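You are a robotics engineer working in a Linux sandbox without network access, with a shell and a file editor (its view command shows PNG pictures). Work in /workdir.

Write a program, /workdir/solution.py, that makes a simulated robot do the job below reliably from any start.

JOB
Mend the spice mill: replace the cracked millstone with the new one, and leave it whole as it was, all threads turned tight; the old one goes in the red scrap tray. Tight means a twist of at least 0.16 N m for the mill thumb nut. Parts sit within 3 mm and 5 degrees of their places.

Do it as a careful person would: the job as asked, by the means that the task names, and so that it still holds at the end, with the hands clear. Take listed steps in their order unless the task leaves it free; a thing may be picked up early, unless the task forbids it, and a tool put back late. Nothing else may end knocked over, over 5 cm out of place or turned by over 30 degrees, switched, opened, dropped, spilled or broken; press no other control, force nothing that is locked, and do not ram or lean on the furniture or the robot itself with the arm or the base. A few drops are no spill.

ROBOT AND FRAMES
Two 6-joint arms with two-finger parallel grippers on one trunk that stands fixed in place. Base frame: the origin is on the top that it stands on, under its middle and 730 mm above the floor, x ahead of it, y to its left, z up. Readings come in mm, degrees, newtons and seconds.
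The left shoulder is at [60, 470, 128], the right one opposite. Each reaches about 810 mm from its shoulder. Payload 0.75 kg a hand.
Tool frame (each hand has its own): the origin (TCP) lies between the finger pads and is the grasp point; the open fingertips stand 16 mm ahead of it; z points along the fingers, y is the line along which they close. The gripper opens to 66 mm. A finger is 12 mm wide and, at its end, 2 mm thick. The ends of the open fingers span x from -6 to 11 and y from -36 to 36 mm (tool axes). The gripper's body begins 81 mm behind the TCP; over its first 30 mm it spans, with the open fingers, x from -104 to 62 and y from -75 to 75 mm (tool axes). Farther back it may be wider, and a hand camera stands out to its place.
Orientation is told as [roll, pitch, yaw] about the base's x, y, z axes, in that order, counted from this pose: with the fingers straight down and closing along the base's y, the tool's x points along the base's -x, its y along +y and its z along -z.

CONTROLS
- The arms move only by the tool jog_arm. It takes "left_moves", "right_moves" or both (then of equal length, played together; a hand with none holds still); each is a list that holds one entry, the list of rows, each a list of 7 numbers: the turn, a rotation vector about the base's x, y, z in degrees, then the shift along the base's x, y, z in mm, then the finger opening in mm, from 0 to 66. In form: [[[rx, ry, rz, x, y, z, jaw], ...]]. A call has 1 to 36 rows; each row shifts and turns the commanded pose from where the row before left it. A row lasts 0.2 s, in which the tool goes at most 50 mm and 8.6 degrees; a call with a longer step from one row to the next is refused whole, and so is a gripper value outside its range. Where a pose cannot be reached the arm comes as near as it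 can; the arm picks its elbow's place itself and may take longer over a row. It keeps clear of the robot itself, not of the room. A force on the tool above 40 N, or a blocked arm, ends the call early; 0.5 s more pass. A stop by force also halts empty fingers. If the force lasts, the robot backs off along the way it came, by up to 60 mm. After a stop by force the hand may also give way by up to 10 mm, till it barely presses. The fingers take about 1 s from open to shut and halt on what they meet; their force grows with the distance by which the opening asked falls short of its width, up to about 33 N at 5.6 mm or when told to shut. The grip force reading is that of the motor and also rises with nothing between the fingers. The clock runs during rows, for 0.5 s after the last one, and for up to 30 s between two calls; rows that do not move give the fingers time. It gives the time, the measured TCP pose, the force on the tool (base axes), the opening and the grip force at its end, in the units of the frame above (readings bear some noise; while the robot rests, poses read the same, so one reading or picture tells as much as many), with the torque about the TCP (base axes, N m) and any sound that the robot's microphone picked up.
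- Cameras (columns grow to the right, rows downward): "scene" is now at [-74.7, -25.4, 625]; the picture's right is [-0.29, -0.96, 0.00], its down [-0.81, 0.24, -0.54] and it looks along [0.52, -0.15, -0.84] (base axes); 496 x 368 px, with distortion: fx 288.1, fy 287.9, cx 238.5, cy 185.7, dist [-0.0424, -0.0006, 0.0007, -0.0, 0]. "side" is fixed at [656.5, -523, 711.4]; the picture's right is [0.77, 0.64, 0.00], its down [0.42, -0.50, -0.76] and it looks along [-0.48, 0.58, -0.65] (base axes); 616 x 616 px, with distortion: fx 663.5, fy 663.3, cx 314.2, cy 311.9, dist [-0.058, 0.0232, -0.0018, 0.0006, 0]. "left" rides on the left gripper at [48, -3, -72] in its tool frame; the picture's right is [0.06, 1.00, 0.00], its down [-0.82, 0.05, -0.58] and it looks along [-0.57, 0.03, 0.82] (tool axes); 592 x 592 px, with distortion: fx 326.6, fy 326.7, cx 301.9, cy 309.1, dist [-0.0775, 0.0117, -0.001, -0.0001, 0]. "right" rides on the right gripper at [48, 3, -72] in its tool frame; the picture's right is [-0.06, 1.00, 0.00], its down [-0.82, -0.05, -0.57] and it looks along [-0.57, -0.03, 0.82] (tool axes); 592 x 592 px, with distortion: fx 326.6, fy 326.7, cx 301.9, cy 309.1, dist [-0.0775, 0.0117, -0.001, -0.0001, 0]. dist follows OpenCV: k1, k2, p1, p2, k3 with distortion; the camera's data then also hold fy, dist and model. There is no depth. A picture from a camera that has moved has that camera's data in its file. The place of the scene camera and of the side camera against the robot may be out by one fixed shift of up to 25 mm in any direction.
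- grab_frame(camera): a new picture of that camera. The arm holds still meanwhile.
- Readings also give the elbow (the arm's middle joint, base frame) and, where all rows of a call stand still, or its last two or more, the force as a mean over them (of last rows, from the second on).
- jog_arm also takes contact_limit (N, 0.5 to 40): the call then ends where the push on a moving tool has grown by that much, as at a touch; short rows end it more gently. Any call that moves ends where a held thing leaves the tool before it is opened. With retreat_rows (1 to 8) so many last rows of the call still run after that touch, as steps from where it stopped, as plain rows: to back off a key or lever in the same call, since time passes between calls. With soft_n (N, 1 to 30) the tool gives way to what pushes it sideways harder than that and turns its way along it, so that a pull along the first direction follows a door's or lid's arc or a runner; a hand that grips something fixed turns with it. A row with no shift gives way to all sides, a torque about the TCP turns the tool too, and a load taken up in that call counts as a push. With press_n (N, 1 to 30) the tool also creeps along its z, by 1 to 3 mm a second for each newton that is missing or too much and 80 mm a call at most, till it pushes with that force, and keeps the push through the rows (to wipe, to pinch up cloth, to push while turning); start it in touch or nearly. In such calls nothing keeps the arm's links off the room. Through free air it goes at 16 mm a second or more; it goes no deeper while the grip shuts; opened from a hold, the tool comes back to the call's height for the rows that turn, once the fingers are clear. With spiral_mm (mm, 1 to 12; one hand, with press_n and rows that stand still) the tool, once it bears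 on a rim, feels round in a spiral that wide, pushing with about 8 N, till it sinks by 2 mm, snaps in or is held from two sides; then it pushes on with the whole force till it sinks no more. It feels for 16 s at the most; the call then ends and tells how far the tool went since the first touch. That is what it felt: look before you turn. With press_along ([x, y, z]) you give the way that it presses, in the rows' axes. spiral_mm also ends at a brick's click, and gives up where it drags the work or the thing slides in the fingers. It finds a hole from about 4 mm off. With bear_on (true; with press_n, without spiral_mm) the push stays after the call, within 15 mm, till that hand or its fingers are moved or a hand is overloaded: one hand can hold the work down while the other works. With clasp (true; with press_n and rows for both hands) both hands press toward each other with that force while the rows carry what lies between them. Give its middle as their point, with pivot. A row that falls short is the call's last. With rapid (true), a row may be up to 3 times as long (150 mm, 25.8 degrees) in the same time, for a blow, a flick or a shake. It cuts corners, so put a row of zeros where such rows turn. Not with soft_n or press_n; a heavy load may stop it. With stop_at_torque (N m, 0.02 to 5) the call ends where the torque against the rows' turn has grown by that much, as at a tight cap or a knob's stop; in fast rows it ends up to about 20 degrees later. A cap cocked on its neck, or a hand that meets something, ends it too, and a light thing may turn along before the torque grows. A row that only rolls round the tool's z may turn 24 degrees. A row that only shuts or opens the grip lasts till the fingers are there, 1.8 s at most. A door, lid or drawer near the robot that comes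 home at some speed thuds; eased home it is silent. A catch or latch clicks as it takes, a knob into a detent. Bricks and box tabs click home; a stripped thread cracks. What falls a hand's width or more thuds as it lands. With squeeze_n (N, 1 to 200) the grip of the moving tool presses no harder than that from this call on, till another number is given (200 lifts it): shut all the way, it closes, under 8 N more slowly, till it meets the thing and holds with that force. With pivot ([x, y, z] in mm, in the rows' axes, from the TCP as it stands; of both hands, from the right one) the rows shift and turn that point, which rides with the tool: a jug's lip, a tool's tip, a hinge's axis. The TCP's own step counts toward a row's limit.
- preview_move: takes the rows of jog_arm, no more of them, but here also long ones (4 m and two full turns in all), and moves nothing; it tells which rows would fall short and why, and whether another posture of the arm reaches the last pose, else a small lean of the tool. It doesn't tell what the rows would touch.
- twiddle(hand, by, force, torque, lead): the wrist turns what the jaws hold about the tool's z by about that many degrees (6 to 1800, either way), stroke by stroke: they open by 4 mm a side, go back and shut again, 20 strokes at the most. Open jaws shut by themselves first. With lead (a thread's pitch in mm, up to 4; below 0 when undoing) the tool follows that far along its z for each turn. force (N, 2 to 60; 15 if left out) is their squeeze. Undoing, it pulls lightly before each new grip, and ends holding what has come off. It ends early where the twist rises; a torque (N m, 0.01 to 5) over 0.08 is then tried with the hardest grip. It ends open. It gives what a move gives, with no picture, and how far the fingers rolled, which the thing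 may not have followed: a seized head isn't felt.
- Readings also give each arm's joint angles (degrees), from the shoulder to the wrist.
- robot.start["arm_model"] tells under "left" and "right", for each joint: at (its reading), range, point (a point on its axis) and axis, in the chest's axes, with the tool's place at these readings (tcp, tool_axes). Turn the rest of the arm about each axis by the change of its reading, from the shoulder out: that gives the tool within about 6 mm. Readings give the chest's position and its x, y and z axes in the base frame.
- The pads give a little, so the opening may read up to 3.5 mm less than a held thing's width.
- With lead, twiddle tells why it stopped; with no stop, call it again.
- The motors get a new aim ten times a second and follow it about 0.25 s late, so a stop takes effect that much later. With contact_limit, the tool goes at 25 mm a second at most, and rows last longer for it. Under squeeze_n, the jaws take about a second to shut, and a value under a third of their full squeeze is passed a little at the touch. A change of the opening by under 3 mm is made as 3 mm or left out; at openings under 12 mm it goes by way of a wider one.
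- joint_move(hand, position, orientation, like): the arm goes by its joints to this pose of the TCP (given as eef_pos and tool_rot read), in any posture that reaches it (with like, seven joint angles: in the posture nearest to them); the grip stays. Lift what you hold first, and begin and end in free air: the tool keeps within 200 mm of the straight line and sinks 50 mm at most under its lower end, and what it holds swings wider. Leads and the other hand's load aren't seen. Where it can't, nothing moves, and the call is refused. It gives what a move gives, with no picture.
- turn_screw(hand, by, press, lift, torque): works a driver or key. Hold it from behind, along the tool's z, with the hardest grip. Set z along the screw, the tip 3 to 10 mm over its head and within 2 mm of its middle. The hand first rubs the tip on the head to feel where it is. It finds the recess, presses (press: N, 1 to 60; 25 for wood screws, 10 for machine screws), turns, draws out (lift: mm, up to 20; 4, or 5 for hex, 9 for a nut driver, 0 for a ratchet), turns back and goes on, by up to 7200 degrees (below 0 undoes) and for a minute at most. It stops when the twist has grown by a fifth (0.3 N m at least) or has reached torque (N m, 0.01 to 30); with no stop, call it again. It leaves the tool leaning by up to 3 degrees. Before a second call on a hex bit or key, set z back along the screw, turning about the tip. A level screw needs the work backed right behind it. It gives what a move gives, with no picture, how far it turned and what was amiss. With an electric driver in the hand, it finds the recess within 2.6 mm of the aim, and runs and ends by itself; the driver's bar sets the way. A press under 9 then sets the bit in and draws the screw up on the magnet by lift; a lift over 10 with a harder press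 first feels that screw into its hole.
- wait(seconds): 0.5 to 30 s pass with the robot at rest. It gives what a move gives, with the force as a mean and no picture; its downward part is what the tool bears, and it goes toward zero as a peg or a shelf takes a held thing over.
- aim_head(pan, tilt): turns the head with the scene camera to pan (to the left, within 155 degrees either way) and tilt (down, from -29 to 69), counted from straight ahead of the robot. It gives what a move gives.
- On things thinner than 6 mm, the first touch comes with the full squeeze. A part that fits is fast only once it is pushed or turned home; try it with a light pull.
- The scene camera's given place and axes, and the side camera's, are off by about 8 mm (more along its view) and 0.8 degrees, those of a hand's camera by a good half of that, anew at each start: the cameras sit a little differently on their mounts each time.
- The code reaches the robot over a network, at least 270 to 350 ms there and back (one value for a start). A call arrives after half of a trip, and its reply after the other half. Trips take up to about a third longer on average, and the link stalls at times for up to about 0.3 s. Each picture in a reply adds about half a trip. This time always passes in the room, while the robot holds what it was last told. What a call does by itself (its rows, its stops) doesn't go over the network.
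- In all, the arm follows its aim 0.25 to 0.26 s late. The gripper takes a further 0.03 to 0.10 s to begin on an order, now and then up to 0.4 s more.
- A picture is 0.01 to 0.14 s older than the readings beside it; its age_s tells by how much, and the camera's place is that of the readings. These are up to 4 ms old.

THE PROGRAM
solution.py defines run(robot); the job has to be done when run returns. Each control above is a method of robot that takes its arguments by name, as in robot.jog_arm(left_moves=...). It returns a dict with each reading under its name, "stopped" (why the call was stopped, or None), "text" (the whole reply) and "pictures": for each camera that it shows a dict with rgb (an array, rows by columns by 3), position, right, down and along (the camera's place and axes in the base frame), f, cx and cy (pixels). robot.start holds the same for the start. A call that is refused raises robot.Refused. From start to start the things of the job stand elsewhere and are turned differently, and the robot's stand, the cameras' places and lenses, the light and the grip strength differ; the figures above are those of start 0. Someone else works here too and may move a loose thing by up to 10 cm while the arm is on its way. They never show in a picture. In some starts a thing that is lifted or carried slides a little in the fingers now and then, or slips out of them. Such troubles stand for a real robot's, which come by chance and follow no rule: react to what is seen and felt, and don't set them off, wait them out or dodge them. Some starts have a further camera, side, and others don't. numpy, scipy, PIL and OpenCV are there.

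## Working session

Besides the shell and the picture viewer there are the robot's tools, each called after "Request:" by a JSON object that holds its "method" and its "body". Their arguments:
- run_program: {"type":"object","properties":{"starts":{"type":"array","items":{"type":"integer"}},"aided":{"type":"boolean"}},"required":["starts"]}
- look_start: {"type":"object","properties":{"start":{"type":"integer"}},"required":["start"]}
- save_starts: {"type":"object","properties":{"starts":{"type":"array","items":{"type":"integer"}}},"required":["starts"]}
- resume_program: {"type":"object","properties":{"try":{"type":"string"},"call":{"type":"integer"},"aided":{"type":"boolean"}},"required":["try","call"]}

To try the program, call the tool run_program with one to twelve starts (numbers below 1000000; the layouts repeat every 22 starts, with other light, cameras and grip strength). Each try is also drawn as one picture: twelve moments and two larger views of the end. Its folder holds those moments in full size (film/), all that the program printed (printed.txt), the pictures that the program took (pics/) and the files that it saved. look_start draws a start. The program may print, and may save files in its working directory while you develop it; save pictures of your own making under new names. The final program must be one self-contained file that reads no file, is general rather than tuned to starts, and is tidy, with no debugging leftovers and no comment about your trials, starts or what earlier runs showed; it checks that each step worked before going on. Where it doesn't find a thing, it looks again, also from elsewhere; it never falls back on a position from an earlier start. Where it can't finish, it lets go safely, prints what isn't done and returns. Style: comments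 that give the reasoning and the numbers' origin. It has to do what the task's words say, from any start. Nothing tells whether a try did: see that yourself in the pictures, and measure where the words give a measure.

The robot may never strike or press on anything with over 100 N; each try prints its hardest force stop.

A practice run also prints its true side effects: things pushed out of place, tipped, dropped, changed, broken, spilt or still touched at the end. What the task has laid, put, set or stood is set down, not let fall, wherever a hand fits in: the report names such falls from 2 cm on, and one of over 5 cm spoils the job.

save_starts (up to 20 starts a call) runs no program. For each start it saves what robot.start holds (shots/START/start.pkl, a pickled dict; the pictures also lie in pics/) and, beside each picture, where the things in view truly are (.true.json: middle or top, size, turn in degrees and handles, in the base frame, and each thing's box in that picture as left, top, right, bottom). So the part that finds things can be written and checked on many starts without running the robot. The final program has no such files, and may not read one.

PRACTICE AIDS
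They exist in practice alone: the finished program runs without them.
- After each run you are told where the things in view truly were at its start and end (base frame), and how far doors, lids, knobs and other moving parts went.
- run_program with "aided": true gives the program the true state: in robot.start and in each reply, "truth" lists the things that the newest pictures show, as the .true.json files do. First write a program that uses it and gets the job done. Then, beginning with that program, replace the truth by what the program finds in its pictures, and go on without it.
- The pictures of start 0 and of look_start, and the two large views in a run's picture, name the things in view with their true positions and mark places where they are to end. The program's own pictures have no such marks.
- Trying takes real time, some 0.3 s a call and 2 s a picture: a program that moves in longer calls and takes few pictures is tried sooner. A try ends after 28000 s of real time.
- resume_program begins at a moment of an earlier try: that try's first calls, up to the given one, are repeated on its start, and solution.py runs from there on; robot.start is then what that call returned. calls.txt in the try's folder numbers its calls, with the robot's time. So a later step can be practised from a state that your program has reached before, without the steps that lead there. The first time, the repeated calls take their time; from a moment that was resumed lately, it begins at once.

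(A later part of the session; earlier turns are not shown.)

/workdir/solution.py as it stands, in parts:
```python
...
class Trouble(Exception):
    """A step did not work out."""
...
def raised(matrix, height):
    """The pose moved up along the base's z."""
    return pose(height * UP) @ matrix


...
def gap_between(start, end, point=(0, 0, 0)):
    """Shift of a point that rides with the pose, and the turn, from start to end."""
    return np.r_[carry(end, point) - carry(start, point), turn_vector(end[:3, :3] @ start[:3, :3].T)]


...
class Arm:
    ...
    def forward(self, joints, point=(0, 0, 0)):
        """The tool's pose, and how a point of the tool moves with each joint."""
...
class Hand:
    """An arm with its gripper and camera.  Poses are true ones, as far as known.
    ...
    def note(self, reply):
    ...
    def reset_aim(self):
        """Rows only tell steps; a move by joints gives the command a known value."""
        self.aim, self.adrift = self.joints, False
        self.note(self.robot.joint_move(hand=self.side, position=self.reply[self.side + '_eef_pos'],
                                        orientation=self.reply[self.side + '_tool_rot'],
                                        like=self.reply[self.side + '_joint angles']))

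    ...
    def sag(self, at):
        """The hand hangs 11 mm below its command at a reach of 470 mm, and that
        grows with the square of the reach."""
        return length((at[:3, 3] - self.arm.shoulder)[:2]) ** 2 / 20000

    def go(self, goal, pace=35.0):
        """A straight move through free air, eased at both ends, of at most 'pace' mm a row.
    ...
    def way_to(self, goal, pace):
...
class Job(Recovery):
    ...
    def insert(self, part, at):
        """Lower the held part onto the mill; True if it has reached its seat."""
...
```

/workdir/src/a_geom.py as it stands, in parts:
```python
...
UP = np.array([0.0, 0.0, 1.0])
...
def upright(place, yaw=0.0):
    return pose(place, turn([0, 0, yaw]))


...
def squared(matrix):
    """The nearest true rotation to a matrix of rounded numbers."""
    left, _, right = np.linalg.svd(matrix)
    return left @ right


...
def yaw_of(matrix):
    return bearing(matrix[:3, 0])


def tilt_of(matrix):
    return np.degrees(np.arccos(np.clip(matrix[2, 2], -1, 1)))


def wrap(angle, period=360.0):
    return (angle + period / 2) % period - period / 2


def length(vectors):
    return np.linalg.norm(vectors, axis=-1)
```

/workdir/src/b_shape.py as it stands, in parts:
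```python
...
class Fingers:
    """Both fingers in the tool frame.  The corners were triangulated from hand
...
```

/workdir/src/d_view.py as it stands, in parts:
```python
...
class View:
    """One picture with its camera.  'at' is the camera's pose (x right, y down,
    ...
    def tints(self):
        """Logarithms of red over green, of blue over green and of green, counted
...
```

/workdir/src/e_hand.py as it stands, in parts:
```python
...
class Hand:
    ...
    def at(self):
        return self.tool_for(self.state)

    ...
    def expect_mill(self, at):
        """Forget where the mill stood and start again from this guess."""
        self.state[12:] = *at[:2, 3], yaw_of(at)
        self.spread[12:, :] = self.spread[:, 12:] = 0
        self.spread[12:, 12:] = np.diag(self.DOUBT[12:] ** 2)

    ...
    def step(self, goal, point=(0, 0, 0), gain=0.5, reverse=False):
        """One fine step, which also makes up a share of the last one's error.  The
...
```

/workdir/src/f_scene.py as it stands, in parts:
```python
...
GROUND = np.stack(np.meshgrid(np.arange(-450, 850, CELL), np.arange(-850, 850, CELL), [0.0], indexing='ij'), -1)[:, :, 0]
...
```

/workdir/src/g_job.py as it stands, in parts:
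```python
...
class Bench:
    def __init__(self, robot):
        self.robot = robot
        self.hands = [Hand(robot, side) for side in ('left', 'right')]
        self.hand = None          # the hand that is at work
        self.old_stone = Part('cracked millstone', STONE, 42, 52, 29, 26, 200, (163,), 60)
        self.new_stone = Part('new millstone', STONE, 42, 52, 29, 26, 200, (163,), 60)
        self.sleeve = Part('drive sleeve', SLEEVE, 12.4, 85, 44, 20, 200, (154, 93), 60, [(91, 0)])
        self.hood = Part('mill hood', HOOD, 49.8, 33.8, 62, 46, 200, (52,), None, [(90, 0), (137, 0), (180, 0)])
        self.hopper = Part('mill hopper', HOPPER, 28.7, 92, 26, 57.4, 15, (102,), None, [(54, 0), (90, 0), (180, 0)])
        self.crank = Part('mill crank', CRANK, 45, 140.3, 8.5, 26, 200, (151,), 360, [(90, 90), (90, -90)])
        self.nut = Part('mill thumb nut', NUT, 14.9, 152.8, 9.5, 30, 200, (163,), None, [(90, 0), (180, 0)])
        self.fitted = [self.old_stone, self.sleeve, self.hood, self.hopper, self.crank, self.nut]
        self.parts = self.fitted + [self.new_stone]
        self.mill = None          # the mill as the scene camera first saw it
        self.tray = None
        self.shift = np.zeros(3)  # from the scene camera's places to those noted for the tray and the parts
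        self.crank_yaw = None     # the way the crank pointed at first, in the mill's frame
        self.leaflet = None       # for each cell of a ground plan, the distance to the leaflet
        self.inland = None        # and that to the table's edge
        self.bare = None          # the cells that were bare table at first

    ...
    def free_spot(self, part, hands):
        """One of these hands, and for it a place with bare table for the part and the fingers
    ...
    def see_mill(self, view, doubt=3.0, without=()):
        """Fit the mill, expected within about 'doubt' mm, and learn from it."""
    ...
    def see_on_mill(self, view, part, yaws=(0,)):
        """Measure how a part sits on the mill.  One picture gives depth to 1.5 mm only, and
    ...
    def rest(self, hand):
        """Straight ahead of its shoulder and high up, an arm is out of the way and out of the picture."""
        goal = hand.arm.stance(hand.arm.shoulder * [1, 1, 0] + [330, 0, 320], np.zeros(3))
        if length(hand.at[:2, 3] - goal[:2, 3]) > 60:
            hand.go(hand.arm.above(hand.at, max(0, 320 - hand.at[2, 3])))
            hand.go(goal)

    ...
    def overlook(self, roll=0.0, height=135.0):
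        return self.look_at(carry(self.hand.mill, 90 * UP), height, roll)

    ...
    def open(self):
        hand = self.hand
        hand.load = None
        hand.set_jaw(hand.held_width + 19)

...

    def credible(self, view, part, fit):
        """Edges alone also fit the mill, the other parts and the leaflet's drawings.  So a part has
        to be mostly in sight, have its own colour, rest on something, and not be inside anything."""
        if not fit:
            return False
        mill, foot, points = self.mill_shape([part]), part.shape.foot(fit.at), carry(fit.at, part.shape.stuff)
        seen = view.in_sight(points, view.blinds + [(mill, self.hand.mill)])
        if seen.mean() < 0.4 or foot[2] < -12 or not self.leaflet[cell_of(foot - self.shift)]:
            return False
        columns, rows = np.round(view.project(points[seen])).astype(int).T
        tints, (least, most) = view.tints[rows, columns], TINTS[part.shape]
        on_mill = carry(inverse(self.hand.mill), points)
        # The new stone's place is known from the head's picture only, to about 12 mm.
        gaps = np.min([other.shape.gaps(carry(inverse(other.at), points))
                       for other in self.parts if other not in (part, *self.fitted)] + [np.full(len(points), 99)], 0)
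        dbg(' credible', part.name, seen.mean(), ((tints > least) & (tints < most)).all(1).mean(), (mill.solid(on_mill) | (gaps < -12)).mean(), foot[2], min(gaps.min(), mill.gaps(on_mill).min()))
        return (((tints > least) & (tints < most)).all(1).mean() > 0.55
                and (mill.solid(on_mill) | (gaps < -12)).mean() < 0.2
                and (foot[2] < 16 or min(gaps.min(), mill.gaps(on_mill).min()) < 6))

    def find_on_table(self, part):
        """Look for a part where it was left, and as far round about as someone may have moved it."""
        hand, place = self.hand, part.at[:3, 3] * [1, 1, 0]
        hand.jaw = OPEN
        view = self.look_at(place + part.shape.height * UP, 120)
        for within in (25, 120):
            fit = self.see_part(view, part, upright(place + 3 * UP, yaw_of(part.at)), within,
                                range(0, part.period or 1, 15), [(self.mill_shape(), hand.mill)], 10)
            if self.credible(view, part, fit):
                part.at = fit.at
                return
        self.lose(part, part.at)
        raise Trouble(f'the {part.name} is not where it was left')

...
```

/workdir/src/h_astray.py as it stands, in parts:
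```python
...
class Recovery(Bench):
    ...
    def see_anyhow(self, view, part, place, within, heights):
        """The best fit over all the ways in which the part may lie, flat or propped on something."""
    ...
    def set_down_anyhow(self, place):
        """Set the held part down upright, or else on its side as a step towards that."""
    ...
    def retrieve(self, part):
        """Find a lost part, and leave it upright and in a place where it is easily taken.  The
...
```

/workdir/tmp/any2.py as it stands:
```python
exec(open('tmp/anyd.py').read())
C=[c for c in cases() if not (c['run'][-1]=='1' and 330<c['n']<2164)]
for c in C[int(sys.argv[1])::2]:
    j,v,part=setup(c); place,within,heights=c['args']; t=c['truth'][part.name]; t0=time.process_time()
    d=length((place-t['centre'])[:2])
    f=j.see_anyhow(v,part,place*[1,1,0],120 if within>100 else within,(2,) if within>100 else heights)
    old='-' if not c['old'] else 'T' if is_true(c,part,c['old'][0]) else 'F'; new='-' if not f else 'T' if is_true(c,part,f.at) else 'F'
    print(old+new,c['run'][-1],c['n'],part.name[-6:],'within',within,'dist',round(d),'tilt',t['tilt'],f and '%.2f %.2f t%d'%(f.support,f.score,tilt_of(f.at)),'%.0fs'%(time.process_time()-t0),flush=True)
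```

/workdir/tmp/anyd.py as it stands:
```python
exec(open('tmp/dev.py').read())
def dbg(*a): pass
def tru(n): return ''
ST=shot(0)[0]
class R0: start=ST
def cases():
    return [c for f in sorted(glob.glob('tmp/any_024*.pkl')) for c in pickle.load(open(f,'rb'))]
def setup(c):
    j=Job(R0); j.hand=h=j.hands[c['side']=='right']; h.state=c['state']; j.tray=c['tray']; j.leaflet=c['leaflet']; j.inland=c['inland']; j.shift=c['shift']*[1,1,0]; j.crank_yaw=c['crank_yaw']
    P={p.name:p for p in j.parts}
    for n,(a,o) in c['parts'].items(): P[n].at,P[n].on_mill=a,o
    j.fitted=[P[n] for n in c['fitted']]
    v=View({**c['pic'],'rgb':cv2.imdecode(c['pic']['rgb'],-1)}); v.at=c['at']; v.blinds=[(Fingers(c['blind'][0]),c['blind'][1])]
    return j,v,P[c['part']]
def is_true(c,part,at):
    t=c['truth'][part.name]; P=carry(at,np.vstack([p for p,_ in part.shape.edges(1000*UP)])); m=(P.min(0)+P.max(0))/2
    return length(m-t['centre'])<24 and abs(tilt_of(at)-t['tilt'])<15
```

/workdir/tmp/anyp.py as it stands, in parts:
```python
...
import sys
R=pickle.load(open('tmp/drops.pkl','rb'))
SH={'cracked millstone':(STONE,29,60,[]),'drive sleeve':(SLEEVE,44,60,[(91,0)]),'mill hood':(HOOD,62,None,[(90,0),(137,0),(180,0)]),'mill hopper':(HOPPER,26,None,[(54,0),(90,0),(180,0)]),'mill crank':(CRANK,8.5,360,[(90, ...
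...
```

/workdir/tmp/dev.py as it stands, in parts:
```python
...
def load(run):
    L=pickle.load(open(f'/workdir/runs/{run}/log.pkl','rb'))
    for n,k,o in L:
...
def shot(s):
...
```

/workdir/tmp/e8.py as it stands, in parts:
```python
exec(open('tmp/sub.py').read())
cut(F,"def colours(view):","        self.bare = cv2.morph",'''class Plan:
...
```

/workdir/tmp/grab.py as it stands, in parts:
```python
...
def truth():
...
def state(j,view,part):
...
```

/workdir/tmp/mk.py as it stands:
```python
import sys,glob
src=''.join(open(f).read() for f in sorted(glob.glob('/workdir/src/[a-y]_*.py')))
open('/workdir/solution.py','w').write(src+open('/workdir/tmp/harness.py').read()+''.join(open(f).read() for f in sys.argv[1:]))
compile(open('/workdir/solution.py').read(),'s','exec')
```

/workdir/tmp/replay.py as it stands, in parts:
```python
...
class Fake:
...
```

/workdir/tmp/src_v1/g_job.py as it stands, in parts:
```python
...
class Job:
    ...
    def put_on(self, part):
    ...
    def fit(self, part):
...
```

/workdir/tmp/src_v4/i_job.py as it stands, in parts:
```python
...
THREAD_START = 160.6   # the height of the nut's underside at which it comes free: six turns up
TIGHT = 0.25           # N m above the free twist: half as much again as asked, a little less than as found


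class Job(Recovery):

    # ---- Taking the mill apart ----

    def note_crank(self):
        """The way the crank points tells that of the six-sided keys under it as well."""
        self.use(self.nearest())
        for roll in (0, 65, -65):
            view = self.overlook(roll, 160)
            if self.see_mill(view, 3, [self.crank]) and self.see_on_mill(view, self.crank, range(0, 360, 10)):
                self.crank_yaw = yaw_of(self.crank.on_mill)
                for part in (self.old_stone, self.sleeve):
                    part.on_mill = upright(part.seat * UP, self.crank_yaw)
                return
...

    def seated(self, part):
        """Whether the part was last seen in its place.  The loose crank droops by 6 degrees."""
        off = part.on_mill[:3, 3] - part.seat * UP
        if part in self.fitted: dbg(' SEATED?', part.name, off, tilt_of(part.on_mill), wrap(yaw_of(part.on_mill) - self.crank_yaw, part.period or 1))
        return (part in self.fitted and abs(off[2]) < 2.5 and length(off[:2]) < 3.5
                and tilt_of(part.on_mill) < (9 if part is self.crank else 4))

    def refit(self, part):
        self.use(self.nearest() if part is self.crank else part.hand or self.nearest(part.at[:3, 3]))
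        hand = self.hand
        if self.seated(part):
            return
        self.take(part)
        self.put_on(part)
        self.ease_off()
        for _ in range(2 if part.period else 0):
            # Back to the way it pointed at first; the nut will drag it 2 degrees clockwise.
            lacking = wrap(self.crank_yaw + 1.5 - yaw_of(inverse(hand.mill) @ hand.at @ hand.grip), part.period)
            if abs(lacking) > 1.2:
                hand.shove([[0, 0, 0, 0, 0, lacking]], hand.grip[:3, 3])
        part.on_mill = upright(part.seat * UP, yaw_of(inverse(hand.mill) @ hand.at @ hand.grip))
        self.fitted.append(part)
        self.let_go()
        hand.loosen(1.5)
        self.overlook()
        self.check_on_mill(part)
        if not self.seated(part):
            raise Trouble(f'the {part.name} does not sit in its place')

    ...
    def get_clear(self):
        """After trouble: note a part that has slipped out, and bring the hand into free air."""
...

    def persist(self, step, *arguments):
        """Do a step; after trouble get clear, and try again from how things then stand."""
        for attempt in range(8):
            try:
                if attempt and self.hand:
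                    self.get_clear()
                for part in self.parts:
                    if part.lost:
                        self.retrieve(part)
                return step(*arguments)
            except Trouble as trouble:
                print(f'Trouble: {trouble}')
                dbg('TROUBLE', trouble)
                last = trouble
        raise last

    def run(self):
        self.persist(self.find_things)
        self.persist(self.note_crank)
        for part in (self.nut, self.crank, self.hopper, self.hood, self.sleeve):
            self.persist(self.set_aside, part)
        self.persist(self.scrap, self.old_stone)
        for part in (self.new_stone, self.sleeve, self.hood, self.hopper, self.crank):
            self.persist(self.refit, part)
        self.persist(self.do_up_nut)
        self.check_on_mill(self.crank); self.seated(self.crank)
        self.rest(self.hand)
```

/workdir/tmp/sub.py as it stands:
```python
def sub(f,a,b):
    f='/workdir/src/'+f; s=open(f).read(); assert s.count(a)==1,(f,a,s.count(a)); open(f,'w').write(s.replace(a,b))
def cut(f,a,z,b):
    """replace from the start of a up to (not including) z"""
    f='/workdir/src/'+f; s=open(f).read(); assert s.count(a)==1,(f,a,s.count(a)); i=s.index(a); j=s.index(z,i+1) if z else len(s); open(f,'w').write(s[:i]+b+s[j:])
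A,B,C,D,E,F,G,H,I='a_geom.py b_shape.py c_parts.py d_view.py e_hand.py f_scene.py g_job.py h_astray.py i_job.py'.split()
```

```bash
cd /workdir && tail -2 tmp/g1.out; cat > tmp/any3.py <<'E'
exec(open('tmp/anyd.py').read())
R=pickle.load(open('tmp/drops.pkl','rb'))
ORDER=['mill thumb nut','mill crank','mill hopper','mill hood','drive sleeve','cracked millstone']
rng=np.random.default_rng(0)
for i,r in enumerate(R):
    if r['run'][-2:] in('24','29'): continue
    j=Job(R0); j.hand=h=j.hands[1]; h.expect_mill(r['mill']); P={p.name:p for p in j.parts}; part=P[r['name']]
    for p in j.parts: p.at=upright((900,900,0))
    j.fitted=[P[n] for n in ORDER[ORDER.index(r['name'])+1:] if 'crank' not in n]; j.leaflet=np.full(GROUND.shape[:2],999.)
    pic={**r['pic'],'rgb':cv2.imdecode(r['pic']['rgb'],-1)}; v=View(pic); v.at=r['cam']; v.at[:3,:3]=squared(v.at[:3,:3]); v.blinds=[(Fingers(66),r['tool'])]
    last=[]
    def dbg(*a):
        if a[0]==' credible': last[:]=a[2:]
    place=np.array([*r['T'][:2],0.]); hs=(2,) if r['T'][2]<55 else (35,70,105)
    f=j.see_anyhow(v,part,place,30,hs)
    c={'truth':{part.name:{'centre':r['T'][:3],'tilt':r['T'][4]}}}
    if f: j.credible(v,part,f)
    print('-' if not f else 'T' if is_true(c,part,f.at) else 'F',i,r['run'][-2:],part.name[-6:],r['T'][2],r['T'][4],f and '%.2f %.2f t%d'%(f.support,f.score,tilt_of(f.at)),np.array(last[:3]),v.tints.std().round(2),flush=True)
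E
export OMP_NUM_THREADS=1 OPENCV_FOR_THREADS_NUM=1; timeout 560 python3 tmp/any3.py 2>&1 | sort -k4,4 -k1,1 | cut -c1-100
```

```text
024_start2 ended 1060 OutOfReach('the arm does not reach there')
024_start2 14 184.003962712
T 10 23  crank 28 16 0.88 0.67 t15 [1.   0.99 0.  ] 0.54
T 100 31  crank 19 0 0.86 0.63 t0 [1.   0.98 0.  ] 0.48
T 101 31  crank 19 0 0.88 0.65 t0 [1.   0.99 0.  ] 0.54
T 11 23  crank 28 16 0.91 0.74 t16 [1. 1. 0.] 0.5
T 112 32  crank 12 90 0.87 0.62 t94 [1.   0.99 0.  ] 0.52
T 113 32  crank 12 90 0.80 0.58 t89 [1.   0.92 0.  ] 0.54
T 120 33  crank 12 90 0.85 0.60 t89 [1.   0.97 0.  ] 0.62
T 121 33  crank 12 90 0.83 0.63 t89 [1.  0.7 0. ] 0.58
T 2 22  crank 12 90 0.85 0.65 t90 [1.   0.91 0.  ] 0.62
T 3 22  crank 12 90 0.81 0.61 t89 [1.   0.89 0.  ] 0.6
T 32 25  crank 12 90 0.83 0.57 t90 [1.   0.96 0.  ] 0.61
T 33 25  crank 12 90 0.82 0.59 t90 [1.   0.93 0.  ] 0.59
T 54 27  crank 19 0 0.90 0.71 t0 [1. 1. 0.] 0.46
T 55 27  crank 19 0 0.91 0.69 t0 [1.   0.98 0.  ] 0.53
T 66 28  crank 12 90 0.88 0.60 t89 [1.   0.72 0.  ] 0.63
T 67 28  crank 12 90 0.77 0.57 t88 [1.   0.85 0.  ] 0.68
T 88 30  crank 12 90 0.83 0.66 t89 [1.   0.99 0.  ] 0.44
T 89 30  crank 12 90 0.81 0.62 t89 [1.   0.95 0.  ] 0.56
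T 102 31 hopper 18 180 0.88 0.70 t178 [1.   0.97 0.  ] 0.46
T 103 31 hopper 18 180 0.82 0.67 t178 [1.   0.96 0.  ] 0.55
T 12 23 hopper 18 0 0.96 0.84 t0 [1.   0.92 0.  ] 0.52
T 13 23 hopper 18 0 0.95 0.83 t0 [1.   0.95 0.  ] 0.5
T 34 25 hopper 28 0 0.94 0.78 t0 [1.  0.9 0. ] 0.62
T 35 25 hopper 28 0 0.94 0.81 t0 [1.   0.84 0.  ] 0.55
T 4 22 hopper 28 180 0.84 0.61 t178 [1.   0.88 0.  ] 0.62
T 44 26 hopper 18 180 0.81 0.64 t178 [1.   0.97 0.  ] 0.46
T 45 26 hopper 18 180 0.77 0.60 t178 [1.   0.99 0.  ] 0.53
T 5 22 hopper 28 180 0.78 0.57 t178 [1.   0.81 0.  ] 0.62
T 56 27 hopper 18 0 0.94 0.82 t0 [1.   0.96 0.  ] 0.45
T 57 27 hopper 18 0 0.96 0.84 t0 [1.   0.95 0.  ] 0.47
T 90 30 hopper 18 180 0.87 0.69 t178 [1.   0.97 0.  ] 0.44
T 91 30 hopper 18 180 0.85 0.69 t178 [1.   0.96 0.  ] 0.53
- 69 28 l hood 41 137 None [1.  0.6 0. ] 0.57
T 104 31 l hood 50 22 0.91 0.77 t22 [1.   0.99 0.  ] 0.48
T 105 31 l hood 50 22 0.86 0.74 t22 [1.   0.99 0.  ] 0.59
T 114 32 l hood 68 0 0.90 0.81 t0 [0.77 1.   0.05] 0.53
T 115 32 l hood 68 0 0.90 0.80 t0 [0.79 0.98 0.03] 0.59
T 122 33 l hood 44 180 0.86 0.67 t178 [1.   0.79 0.  ] 0.63
T 123 33 l hood 44 180 0.86 0.66 t179 [1.   0.72 0.  ] 0.63
T 14 23 l hood 41 8 0.92 0.79 t7 [1.   0.96 0.  ] 0.43
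T 15 23 l hood 41 8 0.94 0.82 t7 [1.   0.92 0.  ] 0.51
T 36 25 l hood 44 0 0.89 0.76 t0 [1.   0.99 0.  ] 0.63
T 37 25 l hood 44 0 0.91 0.79 t0 [1.   0.97 0.  ] 0.56
T 46 26 l hood 34 0 0.94 0.78 t0 [1. 1. 0.] 0.52
T 47 26 l hood 34 0 0.88 0.74 t0 [1.   0.99 0.  ] 0.55
T 58 27 l hood 51 24 0.92 0.80 t24 [1. 1. 0.] 0.46
T 59 27 l hood 51 24 0.89 0.74 t24 [1. 1. 0.] 0.5
T 6 22 l hood 131 50 0.84 0.68 t50 [1.   0.99 0.  ] 0.65
T 68 28 l hood 41 137 0.73 0.56 t137 [1.  0.9 0. ] 0.54
T 7 22 l hood 131 50 0.87 0.71 t50 [1.   0.96 0.  ] 0.63
T 92 30 l hood 45 137 0.84 0.65 t137 [1.   0.75 0.  ] 0.56
T 93 30 l hood 45 137 0.84 0.62 t137 [1.   0.57 0.  ] 0.62
T 108 31 lstone 34 9 0.78 0.66 t8 [1.   0.94 0.  ] 0.51
T 109 31 lstone 34 9 0.79 0.64 t8 [1.   0.95 0.  ] 0.52
T 126 33 lstone 21 0 0.88 0.76 t0 [1.   0.91 0.  ] 0.68
T 127 33 lstone 21 0 0.85 0.74 t0 [1.   0.91 0.  ] 0.64
T 16 23 lstone 21 0 0.84 0.71 t0 [1.   0.96 0.  ] 0.53
T 17 23 lstone 21 0 0.88 0.74 t0 [1.   0.95 0.  ] 0.48
T 40 25 lstone 44 47 0.83 0.64 t46 [1.  0.9 0. ] 0.65
T 41 25 lstone 44 47 0.86 0.64 t46 [1.   0.92 0.  ] 0.59
T 50 26 lstone 21 0 0.83 0.65 t0 [1.   0.96 0.  ] 0.61
T 51 26 lstone 21 0 0.86 0.65 t0 [1.   0.94 0.  ] 0.53
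T 62 27 lstone 21 0 0.81 0.66 t0 [1.   0.94 0.  ] 0.54
T 63 27 lstone 21 0 0.78 0.67 t0 [1.   0.95 0.  ] 0.55
T 72 28 lstone 21 0 0.85 0.70 t0 [1.   0.95 0.  ] 0.54
T 73 28 lstone 21 0 0.85 0.68 t0 [1.   0.93 0.  ] 0.52
T 96 30 lstone 35 23 0.89 0.73 t23 [1.   0.92 0.  ] 0.47
T 97 30 lstone 35 23 0.92 0.78 t23 [1.   0.91 0.  ] 0.56
- 98 31 mb nut 150 6 None [1. 1. 0.] 0.49
- 99 31 mb nut 150 6 None [0.89 0.   0.11] 0.57
F 31 25 mb nut 8 0 0.97 0.73 t16 [1. 1. 0.] 0.61
T 0 22 mb nut 8 180 0.93 0.71 t179 [1.   0.99 0.  ] 0.64
T 1 22 mb nut 8 180 0.95 0.74 t179 [1. 1. 0.] 0.67
T 110 32 mb nut 8 180 0.86 0.68 t179 [1.   0.99 0.  ] 0.52
T 111 32 mb nut 8 180 0.91 0.75 t179 [1. 1. 0.] 0.55
T 118 33 mb nut 8 180 0.96 0.74 t179 [1. 1. 0.] 0.55
T 119 33 mb nut 8 180 1.00 0.79 t179 [1. 1. 0.] 0.52
T 30 25 mb nut 8 0 1.00 0.75 t12 [1. 1. 0.] 0.65
T 42 26 mb nut 8 0 0.90 0.71 t12 [1. 1. 0.] 0.47
T 43 26 mb nut 8 0 0.89 0.69 t11 [1. 1. 0.] 0.53
T 52 27 mb nut 8 0 0.99 0.73 t3 [1.   0.99 0.  ] 0.51
T 53 27 mb nut 8 0 0.96 0.69 t3 [1. 1. 0.] 0.49
T 64 28 mb nut 8 0 0.92 0.67 t3 [1. 1. 0.] 0.58
T 65 28 mb nut 8 0 0.99 0.71 t3 [1. 1. 0.] 0.56
T 8 23 mb nut 8 0 1.00 0.79 t11 [1. 1. 0.] 0.42
T 86 30 mb nut 8 180 0.88 0.66 t178 [1.   0.63 0.  ] 0.59
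T 87 30 mb nut 8 180 1.00 0.79 t179 [1. 1. 0.] 0.5
T 9 23 mb nut 8 0 0.94 0.73 t2 [1. 1. 0.] 0.46
T 106 31 sleeve 10 91 0.88 0.65 t90 [1.   0.84 0.  ] 0.57
T 107 31 sleeve 10 91 0.86 0.69 t88 [1.  0.8 0. ] 0.59
T 116 32 sleeve 10 91 0.85 0.59 t95 [1.   0.91 0.  ] 0.55
T 117 32 sleeve 10 91 0.86 0.63 t87 [1.   0.87 0.  ] 0.59
T 124 33 sleeve 10 91 0.82 0.60 t91 [1.   0.76 0.  ] 0.66
T 125 33 sleeve 10 91 0.87 0.65 t93 [1.   0.84 0.  ] 0.63
T 38 25 sleeve 33 0 0.82 0.62 t1 [1.   0.82 0.  ] 0.65
T 39 25 sleeve 33 0 0.81 0.62 t0 [1.   0.78 0.  ] 0.57
T 48 26 sleeve 10 91 0.76 0.58 t93 [1.   0.87 0.  ] 0.56
T 49 26 sleeve 10 91 0.80 0.60 t92 [1.   0.87 0.  ] 0.5
T 60 27 sleeve 10 91 0.81 0.58 t89 [1.   0.96 0.  ] 0.56
T 61 27 sleeve 10 91 0.71 0.47 t89 [1.   0.97 0.  ] 0.54
T 70 28 sleeve 10 91 0.85 0.63 t94 [1.   0.97 0.  ] 0.68
T 71 28 sleeve 10 91 0.74 0.53 t91 [1.   0.82 0.  ] 0.57
T 94 30 sleeve 10 91 0.90 0.73 t90 [1.   0.86 0.  ] 0.48
T 95 30 sleeve 10 91 0.85 0.68 t90 [1.   0.82 0.  ] 0.55
```

```bash
cd /workdir && ps aux | grep grab.py | head -3; tail -3 tmp/g1.out; for r in runs/021_start* runs/020_start* runs/019_start*; do echo -n "$r: "; grep -E "SEATED\? mill crank" $r/out.txt | sed -E 's/.*crank//' | tr '\n' '|'; grep -E "part mill crank" $r/out.txt | sed -n '1p;$p' | grep -oE "T\[.*" | tr '\n' ' '; echo; done | cut -c1-200
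```

```text
agent     2607  0.0  0.0   4320  2640 ?        S    08:52   0:00 grep grab.py
Trouble: the drive sleeve did not touch down
Trouble: the drive sleeve did not touch down
024_start4 70 906.3005624489995
runs/021_start0:  [0.2 0.3 0. ] 4.97 2.35| [-0.3 -1.1 -0. ] 2.18 -0.03|T[165,-52,157,109,3] T[166,-54,157,108,3] 
runs/021_start1:  [-0.9 -0.3  0. ] 4.77 2.01| [ 0.3 -0.4 -0. ] 2.71 0.34|T[135,34,157,-112,3] T[136,36,157,-113,3] 
runs/021_start11:  [-0.1 -1.3  0. ] 4.4 -1.6|T[170,19,157,102,3] T[171,21,157,99,5] 
runs/021_start12:  [-0.7  0.1  0. ] 4.55 0.34| [-1.7 -0.9 -0. ] 2.55 -1.45|T[233,-14,157,97,3] T[233,-14,157,96,3] 
runs/021_start13: T[388,-83,157,38,3] T[238,-23,19,69,0] 
runs/021_start14:  [-0.   0.4  0. ] 5.25 1.59| [ 0.5  0.9 -0. ] 4.09 0.29|T[133,-6,157,-89,3] T[133,-6,157,-90,3] 
runs/021_start15: T[199,3,157,64,3] T[241,-263,19,50,0] 
runs/021_start2:  [ 0.4 -0.3 -0. ] 3.84 2.85| [ 0.6 -0.6  0. ] 2.96 3.04|T[147,65,157,97,3] T[146,64,157,97,3] 
runs/021_start3:  [-0.2  0.9  0.1] 5.0 1.46|T[181,26,157,70,3] T[139,-14,157,-168,3] 
runs/021_start5: T[171,-14,157,98,3] T[-48,-183,19,108,0] 
runs/021_start7:  [0.5 0.1 0. ] 4.5 1.36| [-0.4 -1.  -0. ] 2.89 -0.2|T[184,-28,157,101,3] T[183,-29,157,102,3] 
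runs/021_start9:  [0.  0.3 0. ] 4.07 0.51| [0.  1.3 0. ] 2.53 -1.17|T[157,-75,157,-83,3] T[157,-73,157,-84,3] 
runs/020_start10: 
runs/020_start11: 
runs/020_start12: 
runs/020_start13: 
runs/020_start14: 
runs/020_start15: 
runs/020_start16: 
runs/020_start17: 
runs/020_start18: 
runs/020_start19: 
runs/020_start4: 
runs/020_start7: 
runs/019_start0: T[165,-52,157,109,3] T[244,-288,19,42,0] 
runs/019_start1: T[135,34,157,-112,3] T[-49,206,19,-112,0] 
runs/019_start2: T[147,65,157,97,3] T[20,229,19,-73,0] 
runs/019_start3: T[181,26,157,70,3] T[-41,277,19,-118,0] 
runs/019_start5: T[171,-14,157,98,3] T[18,-140,19,96,0] 
runs/019_start6:  [ 0.3  0.5 -0. ] 4.71 1.13| [ 0.9  0.  -0. ] 2.83 -0.37|T[155,-49,157,-121,3] T[156,-48,157,-121,3] 
runs/019_start8:  [ 0.   0.7 -0. ] 5.38 1.55| [0.2 0.7 0. ] 2.56 0.01|T[130,-53,157,-91,3] T[130,-52,157,-93,3] 
runs/019_start9: T[157,-75,157,-83,3] T[215,-229,19,54,0] 
```

```bash
cd /workdir && cat > tmp/e9.py <<'E'
exec(open('tmp/sub.py').read())
sub(G,".all(1).mean() > 0.55\n",".all(1).mean() > 0.45\n")
sub(G,"if self.credible(view, part, fit):","if (fit and within < 50 and fit.support > 0.8) or self.credible(view, part, fit):")
sub(I,'''TIGHT = 0.25 ''','''PATIENCE = 3600.0      # seconds after which trouble ends the job; without any it takes about 1400
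TIGHT = 0.25 ''')
cut(I,"    def seated(self, part):","    def refit(",'''    def seated(self, part):
        """Whether the part was last seen in its place.  The loose crank droops by 6 degrees."""
        off, tilt = part.on_mill[:3, 3] - part.seat * UP, tilt_of(part.on_mill)
        swing = wrap(yaw_of(part.on_mill) - self.crank_yaw)
        dbg(' SEATED?', part.name, part in self.fitted, off, tilt, wrap(swing, part.period or 1))
        return (part in self.fitted and abs(off[2]) < 2.5 and length(off[:2]) < 3.5
                and (tilt < 9 and abs(swing) < 5 if part is self.crank else tilt < 4))

''')
cut(I,"    def persist(self",None,'''    def persist(self, step, *arguments):
        """Do a step; after trouble get clear, and try again from how things then stand."""
        for attempt in range(8):
            try:
                if attempt and self.hand:
                    self.get_clear()
                for part in self.parts:
                    if part.lost:
                        self.retrieve(part)
                return step(*arguments)
            except (Trouble, self.robot.Refused) as trouble:
                print(f'Trouble: {trouble}')
                dbg('TROUBLE', trouble)
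                if attempt == 7 or max(hand.reply['clock'] for hand in self.hands) > PATIENCE:
                    raise

    def crank_stayed(self):
        """The nut drags the crank along a little as it comes tight.  A second look settles a doubt."""
        for roll in (0, 65, -65):
            view = self.overlook(roll, 160)
            if self.see_mill(view) and self.see_on_mill(view, self.crank) and self.seated(self.crank):
                return True
        return False

    def work(self, *steps):
        """Work off some steps: each a description, a method and what that takes."""
        self.left = list(steps)
        while self.left:
            result = self.persist(*self.left[0][1:])
            del self.left[0]
        return result

    def mend(self):
        def taking_off(*parts):
            return [(f'take off the {part.name}', self.set_aside, part) for part in parts]

        def fitting(*parts):
            return [*((f'fit the {part.name}', self.refit, part) for part in parts),
                    ('turn the thumb nut tight', self.do_up_nut), ('check the crank', self.crank_stayed)]

        if self.work(('find the mill, the tray and the new millstone', self.find_things),
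                     ('note the way the crank points', self.note_crank),
                     *taking_off(self.nut, self.crank, self.hopper, self.hood, self.sleeve),
                     ('put the cracked millstone in the scrap tray', self.scrap, self.old_stone),
                     *fitting(self.new_stone, self.sleeve, self.hood, self.hopper, self.crank)):
            return
        self.nut.hand = None
        if not self.work(*taking_off(self.nut), *fitting(self.crank)):
            self.left = [('set the crank as it was',)]

    def withdraw(self, hastily):
        """Take the hands away.  A part that is still held is first stood on the table."""
        if hastily and self.hand:
            self.get_clear()
        if self.hand and self.hand.load:
            self.set_down_anyhow(self.free_spot(self.hand.load, [self.hand])[1] + self.shift)
        for hand in self.hands:
            self.rest(hand)


def run(robot):
    job = Job(robot)
    try:
        job.mend()
    except (Trouble, robot.Refused):
        print('Giving up.')
    for attempt in range(3):
        try:
            job.withdraw(hastily=bool(job.left or attempt))
            break
        except (Trouble, robot.Refused) as trouble:
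            print(f'Trouble: {trouble}')
    else:
        job.left.append(('take the hands away',))
    print('Not done: ' + '; '.join(step[0] for step in job.left) if job.left else 'The mill is mended.')
''')
sub(I,'''class Job(Recovery):
''','''class Job(Recovery):

    def __init__(self, robot):
        super().__init__(robot)
        self.left = []   # the steps that are still to do
''')
E
python3 tmp/e9.py; cat > tmp/harness.py <<'E'


# ---- dev harness ----
import pickle, time, traceback
np.set_printoptions(suppress=True,precision=1,linewidth=250)
class Overtime(BaseException): pass
class Log:
    def __init__(s,robot):
        s.r=robot; s.start=robot.start; s.last=robot.start; s.log=[('start',{},robot.start)]; s.Refused=robot.Refused; s.out=open('out.txt','w'); s.n=0; s.truth={t['name']:t for t in robot.start.get('truth',[])}; s.t0=time.time(); s.wall=0
    def __getattr__(s,n):
        f=getattr(s.r,n)
        def g(**k):
            if s.last['clock']>SIM_CAP or time.time()-s.t0>WALL_CAP: raise Overtime()
            t=time.time(); o=f(**k); s.n+=1; s.wall+=time.time()-t
            s.log.append((n,k,{**o,'wall':time.time()-t,'pictures':{c:{**p,'rgb':cv2.imencode('.png',p['rgb'])[1]} for c,p in o.get('pictures',{}).items()}}))
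            if 'left_eef_pos' in o: s.last=o
            if 'truth' in o: s.truth.update({t['name']:t for t in o['truth']})
            if o.get('stopped'): dbg('STOPPED',o['stopped'])
            if 'heard' in o.get('text',''): dbg('SOUND',[l for l in o['text'].split('\n') if 'heard' in l])
            return o
        return g
    def save(s): dbg('WALL',time.time()-s.t0,'in calls',s.wall,'cpu',time.process_time()); pickle.dump(s.log,open('log.pkl','wb')); s.out.flush()
LOG=None; SIM_CAP=2200; WALL_CAP=10000
def dbg(*a):
    print(f'[{LOG.n} {LOG.last["clock"]:.0f}s]',*[round(float(x),2) if isinstance(x,(float,np.floating)) else x for x in a],file=LOG.out,flush=True)
def fz(h): return np.array(h.reply[h.side+'_wrist_force']).round().astype(int)
def tru(name):
    t=LOG.truth.get(name)
    return '' if not t else 'T'+str([*[int(x) for x in t.get('centre',t.get('top'))],int(t['yaw']),t.get('tilt')]).replace(' ','')
main=run
def run(robot):
    global LOG
    LOG=Log(robot)
    try: main(LOG)
    except (Exception,Overtime): print(traceback.format_exc()[-700:]); dbg(traceback.format_exc()[-1200:])
    finally: LOG.save()
E
python3 - <<'E'
exec(open('/workdir/tmp/dev.py').read())
for s in (3,4,5,6,8,10,11,13,15,16,17,18,19):
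    st,T=shot(s); print(s,st['right_eef_pos'],st['left_eef_pos'],T['spice mill base'].get('centre'))
E
cat > tmp/any4.py <<'E'
exec(open('tmp/any2.py').read().replace("if not (c['run'][-1]=='1' and 330<c['n']<2164)","if c['run'][-1]=='4'"))
E
export OMP_NUM_THREADS=1 OPENCV_FOR_THREADS_NUM=1; (timeout 500 python3 tmp/any4.py 0 > tmp/a0.txt 2>&1 & timeout 500 python3 tmp/any4.py 1 > tmp/a1.txt 2>&1; wait); cat tmp/a0.txt tmp/a1.txt | cut -c1-2 | sort | uniq -c; cat tmp/a0.txt tmp/a1.txt | grep -vE "^(TT|--|F-)" | sort
```

```text
3 [276.2, -83.1, 296.2] [297.0, 191.0, 297.1] [170.0, -5.0, 82.0]
4 [289.1, -203.3, 297.9] [283.4, 54.6, 295.9] [154.0, 3.0, 82.0]
5 [256.1, -133.6, 328.6] [277.3, 79.3, 296.2] [176.0, -47.0, 82.0]
6 [280.3, -214.5, 297.6] [396.7, 470.6, 291.1] [172.0, -20.0, 82.0]
8 [349.0, -376.8, 297.9] [396.9, 469.4, 293.0] [131.0, -19.0, 82.0]
10 [282.5, -212.5, 297.2] [397.3, 469.5, 291.4] [171.0, -23.0, 82.0]
11 [274.9, -88.5, 296.1] [307.0, 175.0, 297.1] [176.0, -13.0, 82.0]
13 [310.8, -166.7, 296.1] [396.9, 470.9, 290.7] [362.0, -104.0, 82.0]
15 [277.2, -80.7, 296.2] [311.6, 167.0, 296.6] [185.0, -27.0, 82.0]
16 [263.2, -117.3, 296.6] [269.5, 104.1, 296.5] [146.0, -33.0, 82.0]
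17 [277.9, -218.6, 297.8] [279.1, 73.4, 296.1] [165.0, -7.0, 82.0]
18 [277.8, -219.0, 297.4] [284.4, 50.1, 296.1] [170.0, -83.0, 82.0]
19 [300.5, -470.2, 324.8] [267.8, 410.3, 341.6] [149.0, 67.0, 82.0]
     33 --
     18 F-
      3 FF
     16 TT
FF 4 529  crank within 110 dist 280 tilt 82 0.72 0.55 t50 9s
FF 4 95 mb nut within 110 dist 107 tilt 1 0.97 0.73 t2 3s
FF 4 99 mb nut within 15 dist 119 tilt 1 0.86 0.62 t178 2s
```

```bash
cd /workdir && cat > tmp/x_mix.py <<'E'

# practice of the recovery: in some layouts one part is let go on its way back to the mill
WHICH={(154,3):'sleeve',(171,-23):'nut',(146,-33):'crank',(165,-7):'hopper',(170,-83):'hood',(149,67):'sleeve',(131,-19):'nut'}
main0=main
def main(r):
    c=np.array(r.truth['spice mill base']['centre'][:2]); name=next((n for k,n in WHICH.items() if length(c-k)<2.5),None)
    rng=np.random.default_rng(int(abs(c).sum())); armed=set(); go=Hand.go; put_on=Job.put_on; todo=[name]
    def arming(j,part):
        if todo[0] and todo[0] in part.name: armed.add(part); todo[0]=None
        return put_on(j,part)
    def slipping(hand,goal,pace=35.0):
        part=hand.load
        if part not in armed or length((goal-hand.at)[:2,3])<60: return go(hand,goal,pace)
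        armed.remove(part)
        aims=hand.way_to(raised(goal,hand.sag(goal)),pace)
        far=np.array([length((hand.arm.forward(a+hand.state[:6])[0]-hand.mill)[:2,3]) for a in aims])
        k=int(rng.choice(np.flatnonzero(far>min(95,far.max()-1))))
        poses=[hand.arm.forward(a)[0] for a in [hand.aim]+aims[:k+2]]
        rows=[[*np.roll(gap_between(a,b),3).tolist(),0.0 if i<k else min(66,hand.width+12)] for i,(a,b) in enumerate(zip(poses,poses[1:]))]
        rows=[[*(np.array(x[:6])/2).tolist(),x[6]] for x in rows for _ in (0,1)] if max(length(np.array(x[:3])) for x in rows)>8.4 or max(length(np.array(x[3:6])) for x in rows)>49 else rows
        for i in range(0,len(rows),36): hand.note(r.jog_arm(**{hand.side+'_moves':[rows[i:i+36]]}))
        hand.note(r.jog_arm(**{hand.side+'_moves':[[[0,0,0,0,0,0,0]]]})); hand.reset_aim()
        dbg('DROP',part.name,far[k])
        raise Trouble('let go on purpose')
    Hand.go=slipping; Job.put_on=arming
    main0(r)
E
sed -i "/dbg(' credible'/d" src/g_job.py; python3 tmp/mk.py tmp/x_mix.py && python3 tmp/names.py
# offline smoke test: feed the recorded replies of an earlier run through the new code as far as the calls agree
cat > tmp/smoke.py <<'E'
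import sys,os,pickle; sys.path.insert(0,'/workdir/tmp')
from replay import Fake,Stop
G={}; exec(compile(open('/workdir/solution.py').read(),'s','exec'),G)
os.makedirs('/tmp/smoke',exist_ok=True); os.chdir('/tmp/smoke')
r=Fake(sys.argv[1],int(sys.argv[2])); G['run'](r); print('reached',r.n)
E
OMP_NUM_THREADS=1 python3 tmp/smoke.py 024_start2 90 | tail -4; tail -5 /tmp/smoke/out.txt | cut -c1-150; OMP_NUM_THREADS=1 python3 tmp/t_plan.py 2>&1 | grep -v easiest | paste - - - | sed -E 's/ +/ /g' | cut -c1-170
```

```text
undefined set()
attrs set()
unused set()
           ^^^^^^^
AssertionError: (20, 'grab_frame', 'jog_arm')

reached 20
    assert n==name,(s.n,n,name)
           ^^^^^^^
AssertionError: (20, 'grab_frame', 'jog_arm')

[19 58s] WALL 12.84 in calls 0.04 cpu 13.36
drive sleeve 91 0	 pick [32. 32. 95. 20. 89. 25.] pad z 11.8	 put [ 37. 28. 95. 28. 99. -149.] tilt 1 0.9s
drive sleeve 91 120	 pick [ 49. 9. 121. -0. 50. -71.] pad z 11.8	 put [ 53. 9. 117. 0. 54. 23.] tilt 91 1.2s
drive sleeve 91 240	 pick [ 46. 7. 124. -0. 49. -14.] pad z 11.8	 put [ 55. 5. 123. 0. 53. 25.] tilt 91 1.2s
mill crank 90 0	 pick [36. 34. 91. 22. 89. 29.] pad z 13.0	 put [ 34. 28. 101. 25. 96. -154.] tilt 0 0.9s
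mill crank 90 120	 pick [ 51. 5. 127. -0. 49. -69.] pad z 13.0	 put [ 53. 11. 113. 0. 56. 83.] tilt 90 1.2s
mill crank 90 240	 pick [ 30. -2. 147. 78. 17. 78.] pad z 13.0	 put [ 34. 27. 101. 25. 96. -154.] tilt 5 0.9s
mill thumb nut 180 0	 pick [44. 35. 89. 3. 95. 4.] pad z 8.6	 put [ 37. 32. 96. 28. 95. -151.] tilt 90 1.4s
mill thumb nut 180 120	 pick [44. 35. 89. 3. 95. 4.] pad z 8.6	 put [ 37. 32. 96. 28. 95. -151.] tilt 90 1.4s
mill thumb nut 180 240	 pick [44. 35. 89. 3. 95. 4.] pad z 8.6	 put [ 37. 32. 96. 28. 95. -151.] tilt 90 1.4s
mill thumb nut 90 0	 pick [33. 30. 97. 21. 88. 26.] pad z 14.9	 put [ 37. 32. 96. 28. 95. -152.] tilt 0 0.7s
mill thumb nut 90 120	 pick [ 47. 8. 121. -0. 51. -73.] pad z 14.9	 put [ 54. 6. 119. 0. 54. 24.] tilt 90 1.1s
mill thumb nut 90 240	 pick [ 46. 8. 121. -0. 51. -14.] pad z 14.9	 put [ 54. 6. 120. 0. 54. 24.] tilt 90 1.1s
mill hopper 180 0	 pick [44. 35. 89. 3. 96. 4.] pad z 10.2	 put [ 38. 29. 97. 28. 96. -150.] tilt 90 1.4s
mill hopper 180 120	 pick [44. 35. 89. 3. 96. 4.] pad z 10.2	 put [ 38. 29. 97. 28. 96. -150.] tilt 90 1.5s
mill hopper 180 240	 pick [44. 35. 89. 3. 96. 4.] pad z 10.2	 put [ 38. 29. 97. 28. 96. -150.] tilt 90 1.4s
mill hood 137 0	 pick [ 39. 15. 110. 7. 62. 35.] pad z 19.7	 put [ 63. -6. 137. -51. 25. 75.] tilt 90 1.4s
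mill hood 137 120	 pick [ 56. 11. 116. -11. 57. 122.] pad z 19.7	 put [ 49. 21. 100. 11. 95. 16.] tilt 90 1.2s
mill hood 137 240	 pick [ 43. -2. 134. 5. 38. -20.] pad z 19.7	 put [ 49. 21. 100. 11. 95. 16.] tilt 90 1.3s
```

```bash
cd /workdir && cat /tmp/smoke/out.txt | cut -c1-150 | head -40; head -14 runs/024_start2/out.txt | cut -c1-150; sed -n 14,24p runs/024_start2/calls.txt
```

```text
[8 10s] scene [166.3  19.7 -20.8] 0.81 [192.8 226.2 -29.8] 1.0 [  41.3 -235.     4.4] 0.83
[8 10s] USE left
[10 20s]  fingers [  2.4  -6.2 -11.3  -0.1   0.6  -0.2] 0.99
[10 20s]  mill [-16.5   1.9  -0.6  -1.4  -1.7  -2.5] 0.84 674 T[151,31,82,96,0]
[12 30s]  fingers [ 0.1 -0.   0.1  0.2  0.1 -0.2] 0.99
[12 30s]  mill [ 0.6 -0.2  0.2 -0.1 -0.1  0. ] 0.83 662 T[151,31,82,96,0]
[14 39s]  fingers [ 0.1 -0.  -0.  -0.1  0.  -0. ] 0.99
[14 39s]  mill [-0.3 -0.6 -0.3  0.2 -0.   0. ] 0.84 682 T[151,31,82,96,0]
[16 45s]  fingers [ 0.  -0.1 -0.  -0.1  0.1 -0. ] 0.98
[16 45s]  mill [-0.1  0.1 -0.2 -0.  -0.1 -0. ] 0.78 679 T[151,31,82,96,0]
[16 45s]  state [  0.1  -0.2   0.2  -1.5   1.7  -0.9   6.8  -1.7 -10.8  -0.5  -0.1  -0.2 141.3  29.4   4.8]
[18 48s]  mill [ 0.1 -0.1  0.2 -0.  -0.  -0. ] 0.79 693 T[151,31,82,96,0]
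[18 48s]  part mill crank [140.9  31.7 137.7] [-0.4  2.4 -2.6  0.6 -1.7 89.8] 0.78 126 T[147,65,157,97,3]
[19 58s] Traceback (most recent call last):
  File "s", line 2113, in run
  File "s", line 2141, in main
  File "s", line 2068, in run
  File "s", line 2045, in mend
  File "s", line 2033, in work
  File "s", line 2014, in persist
  File "s", line 1715, in set_aside
  File "s", line 1037, in free_spot
  File "s", line 1011, in survey
  File "s", line 1148, in rest
  File "s", line 2128, in slipping
  File "s", line 806, in go
  File "s", line 782, in play
  File "s", line 2093, in g
  File "/workdir/tmp/replay.py", line 14, in g
    assert n==name,(s.n,n,name)
           ^^^^^^^
AssertionError: (20, 'grab_frame', 'jog_arm')

[19 58s] WALL 12.84 in calls 0.04 cpu 13.36
[8 10s] scene [166.3  19.7 -20.8] 0.81 [192.8 226.2 -29.8] 1.0 [  41.3 -235.     4.4] 0.83
[8 10s] USE left
[10 20s]  fingers [  2.4  -6.2 -11.3  -0.1   0.6  -0.2] 0.99
[10 20s]  mill [-16.5   1.9  -0.6  -1.4  -1.7  -2.5] 0.84 674 T[151,31,82,96,0]
[12 30s]  fingers [ 0.1 -0.   0.1  0.2  0.1 -0.2] 0.99
[12 30s]  mill [ 0.6 -0.2  0.2 -0.1 -0.1  0. ] 0.83 662 T[151,31,82,96,0]
[14 39s]  fingers [ 0.1 -0.  -0.  -0.1  0.  -0. ] 0.99
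[14 39s]  mill [-0.3 -0.6 -0.3  0.2 -0.   0. ] 0.84 682 T[151,31,82,96,0]
[16 45s]  fingers [ 0.  -0.1 -0.  -0.1  0.1 -0. ] 0.98
[16 45s]  mill [-0.1  0.1 -0.2 -0.  -0.1 -0. ] 0.78 679 T[151,31,82,96,0]
[16 45s]  state [  0.1  -0.2   0.2  -1.5   1.7  -0.9   6.8  -1.7 -10.8  -0.5  -0.1  -0.2 141.3  29.4   4.8]
[18 48s]  mill [ 0.1 -0.1  0.2 -0.  -0.  -0. ] 0.79 693 T[151,31,82,96,0]
[18 48s]  part mill crank [140.9  31.7 137.7] [-0.4  2.4 -2.6  0.6 -1.7 89.8] 0.78 126 T[147,65,157,97,3]
[20 58s]  spot left [ 70. 145.   0.] 59.92 1116.23
14 39.2 s grab_frame
15 45.2 s jog_arm
16 45.6 s grab_frame
17 48.5 s jog_arm
18 48.9 s grab_frame
19 58.2 s jog_arm
20 58.6 s grab_frame
21 67.0 s jog_arm
22 70.5 s jog_arm
23 72.4 s jog_arm
24 74.1 s jog_arm
```

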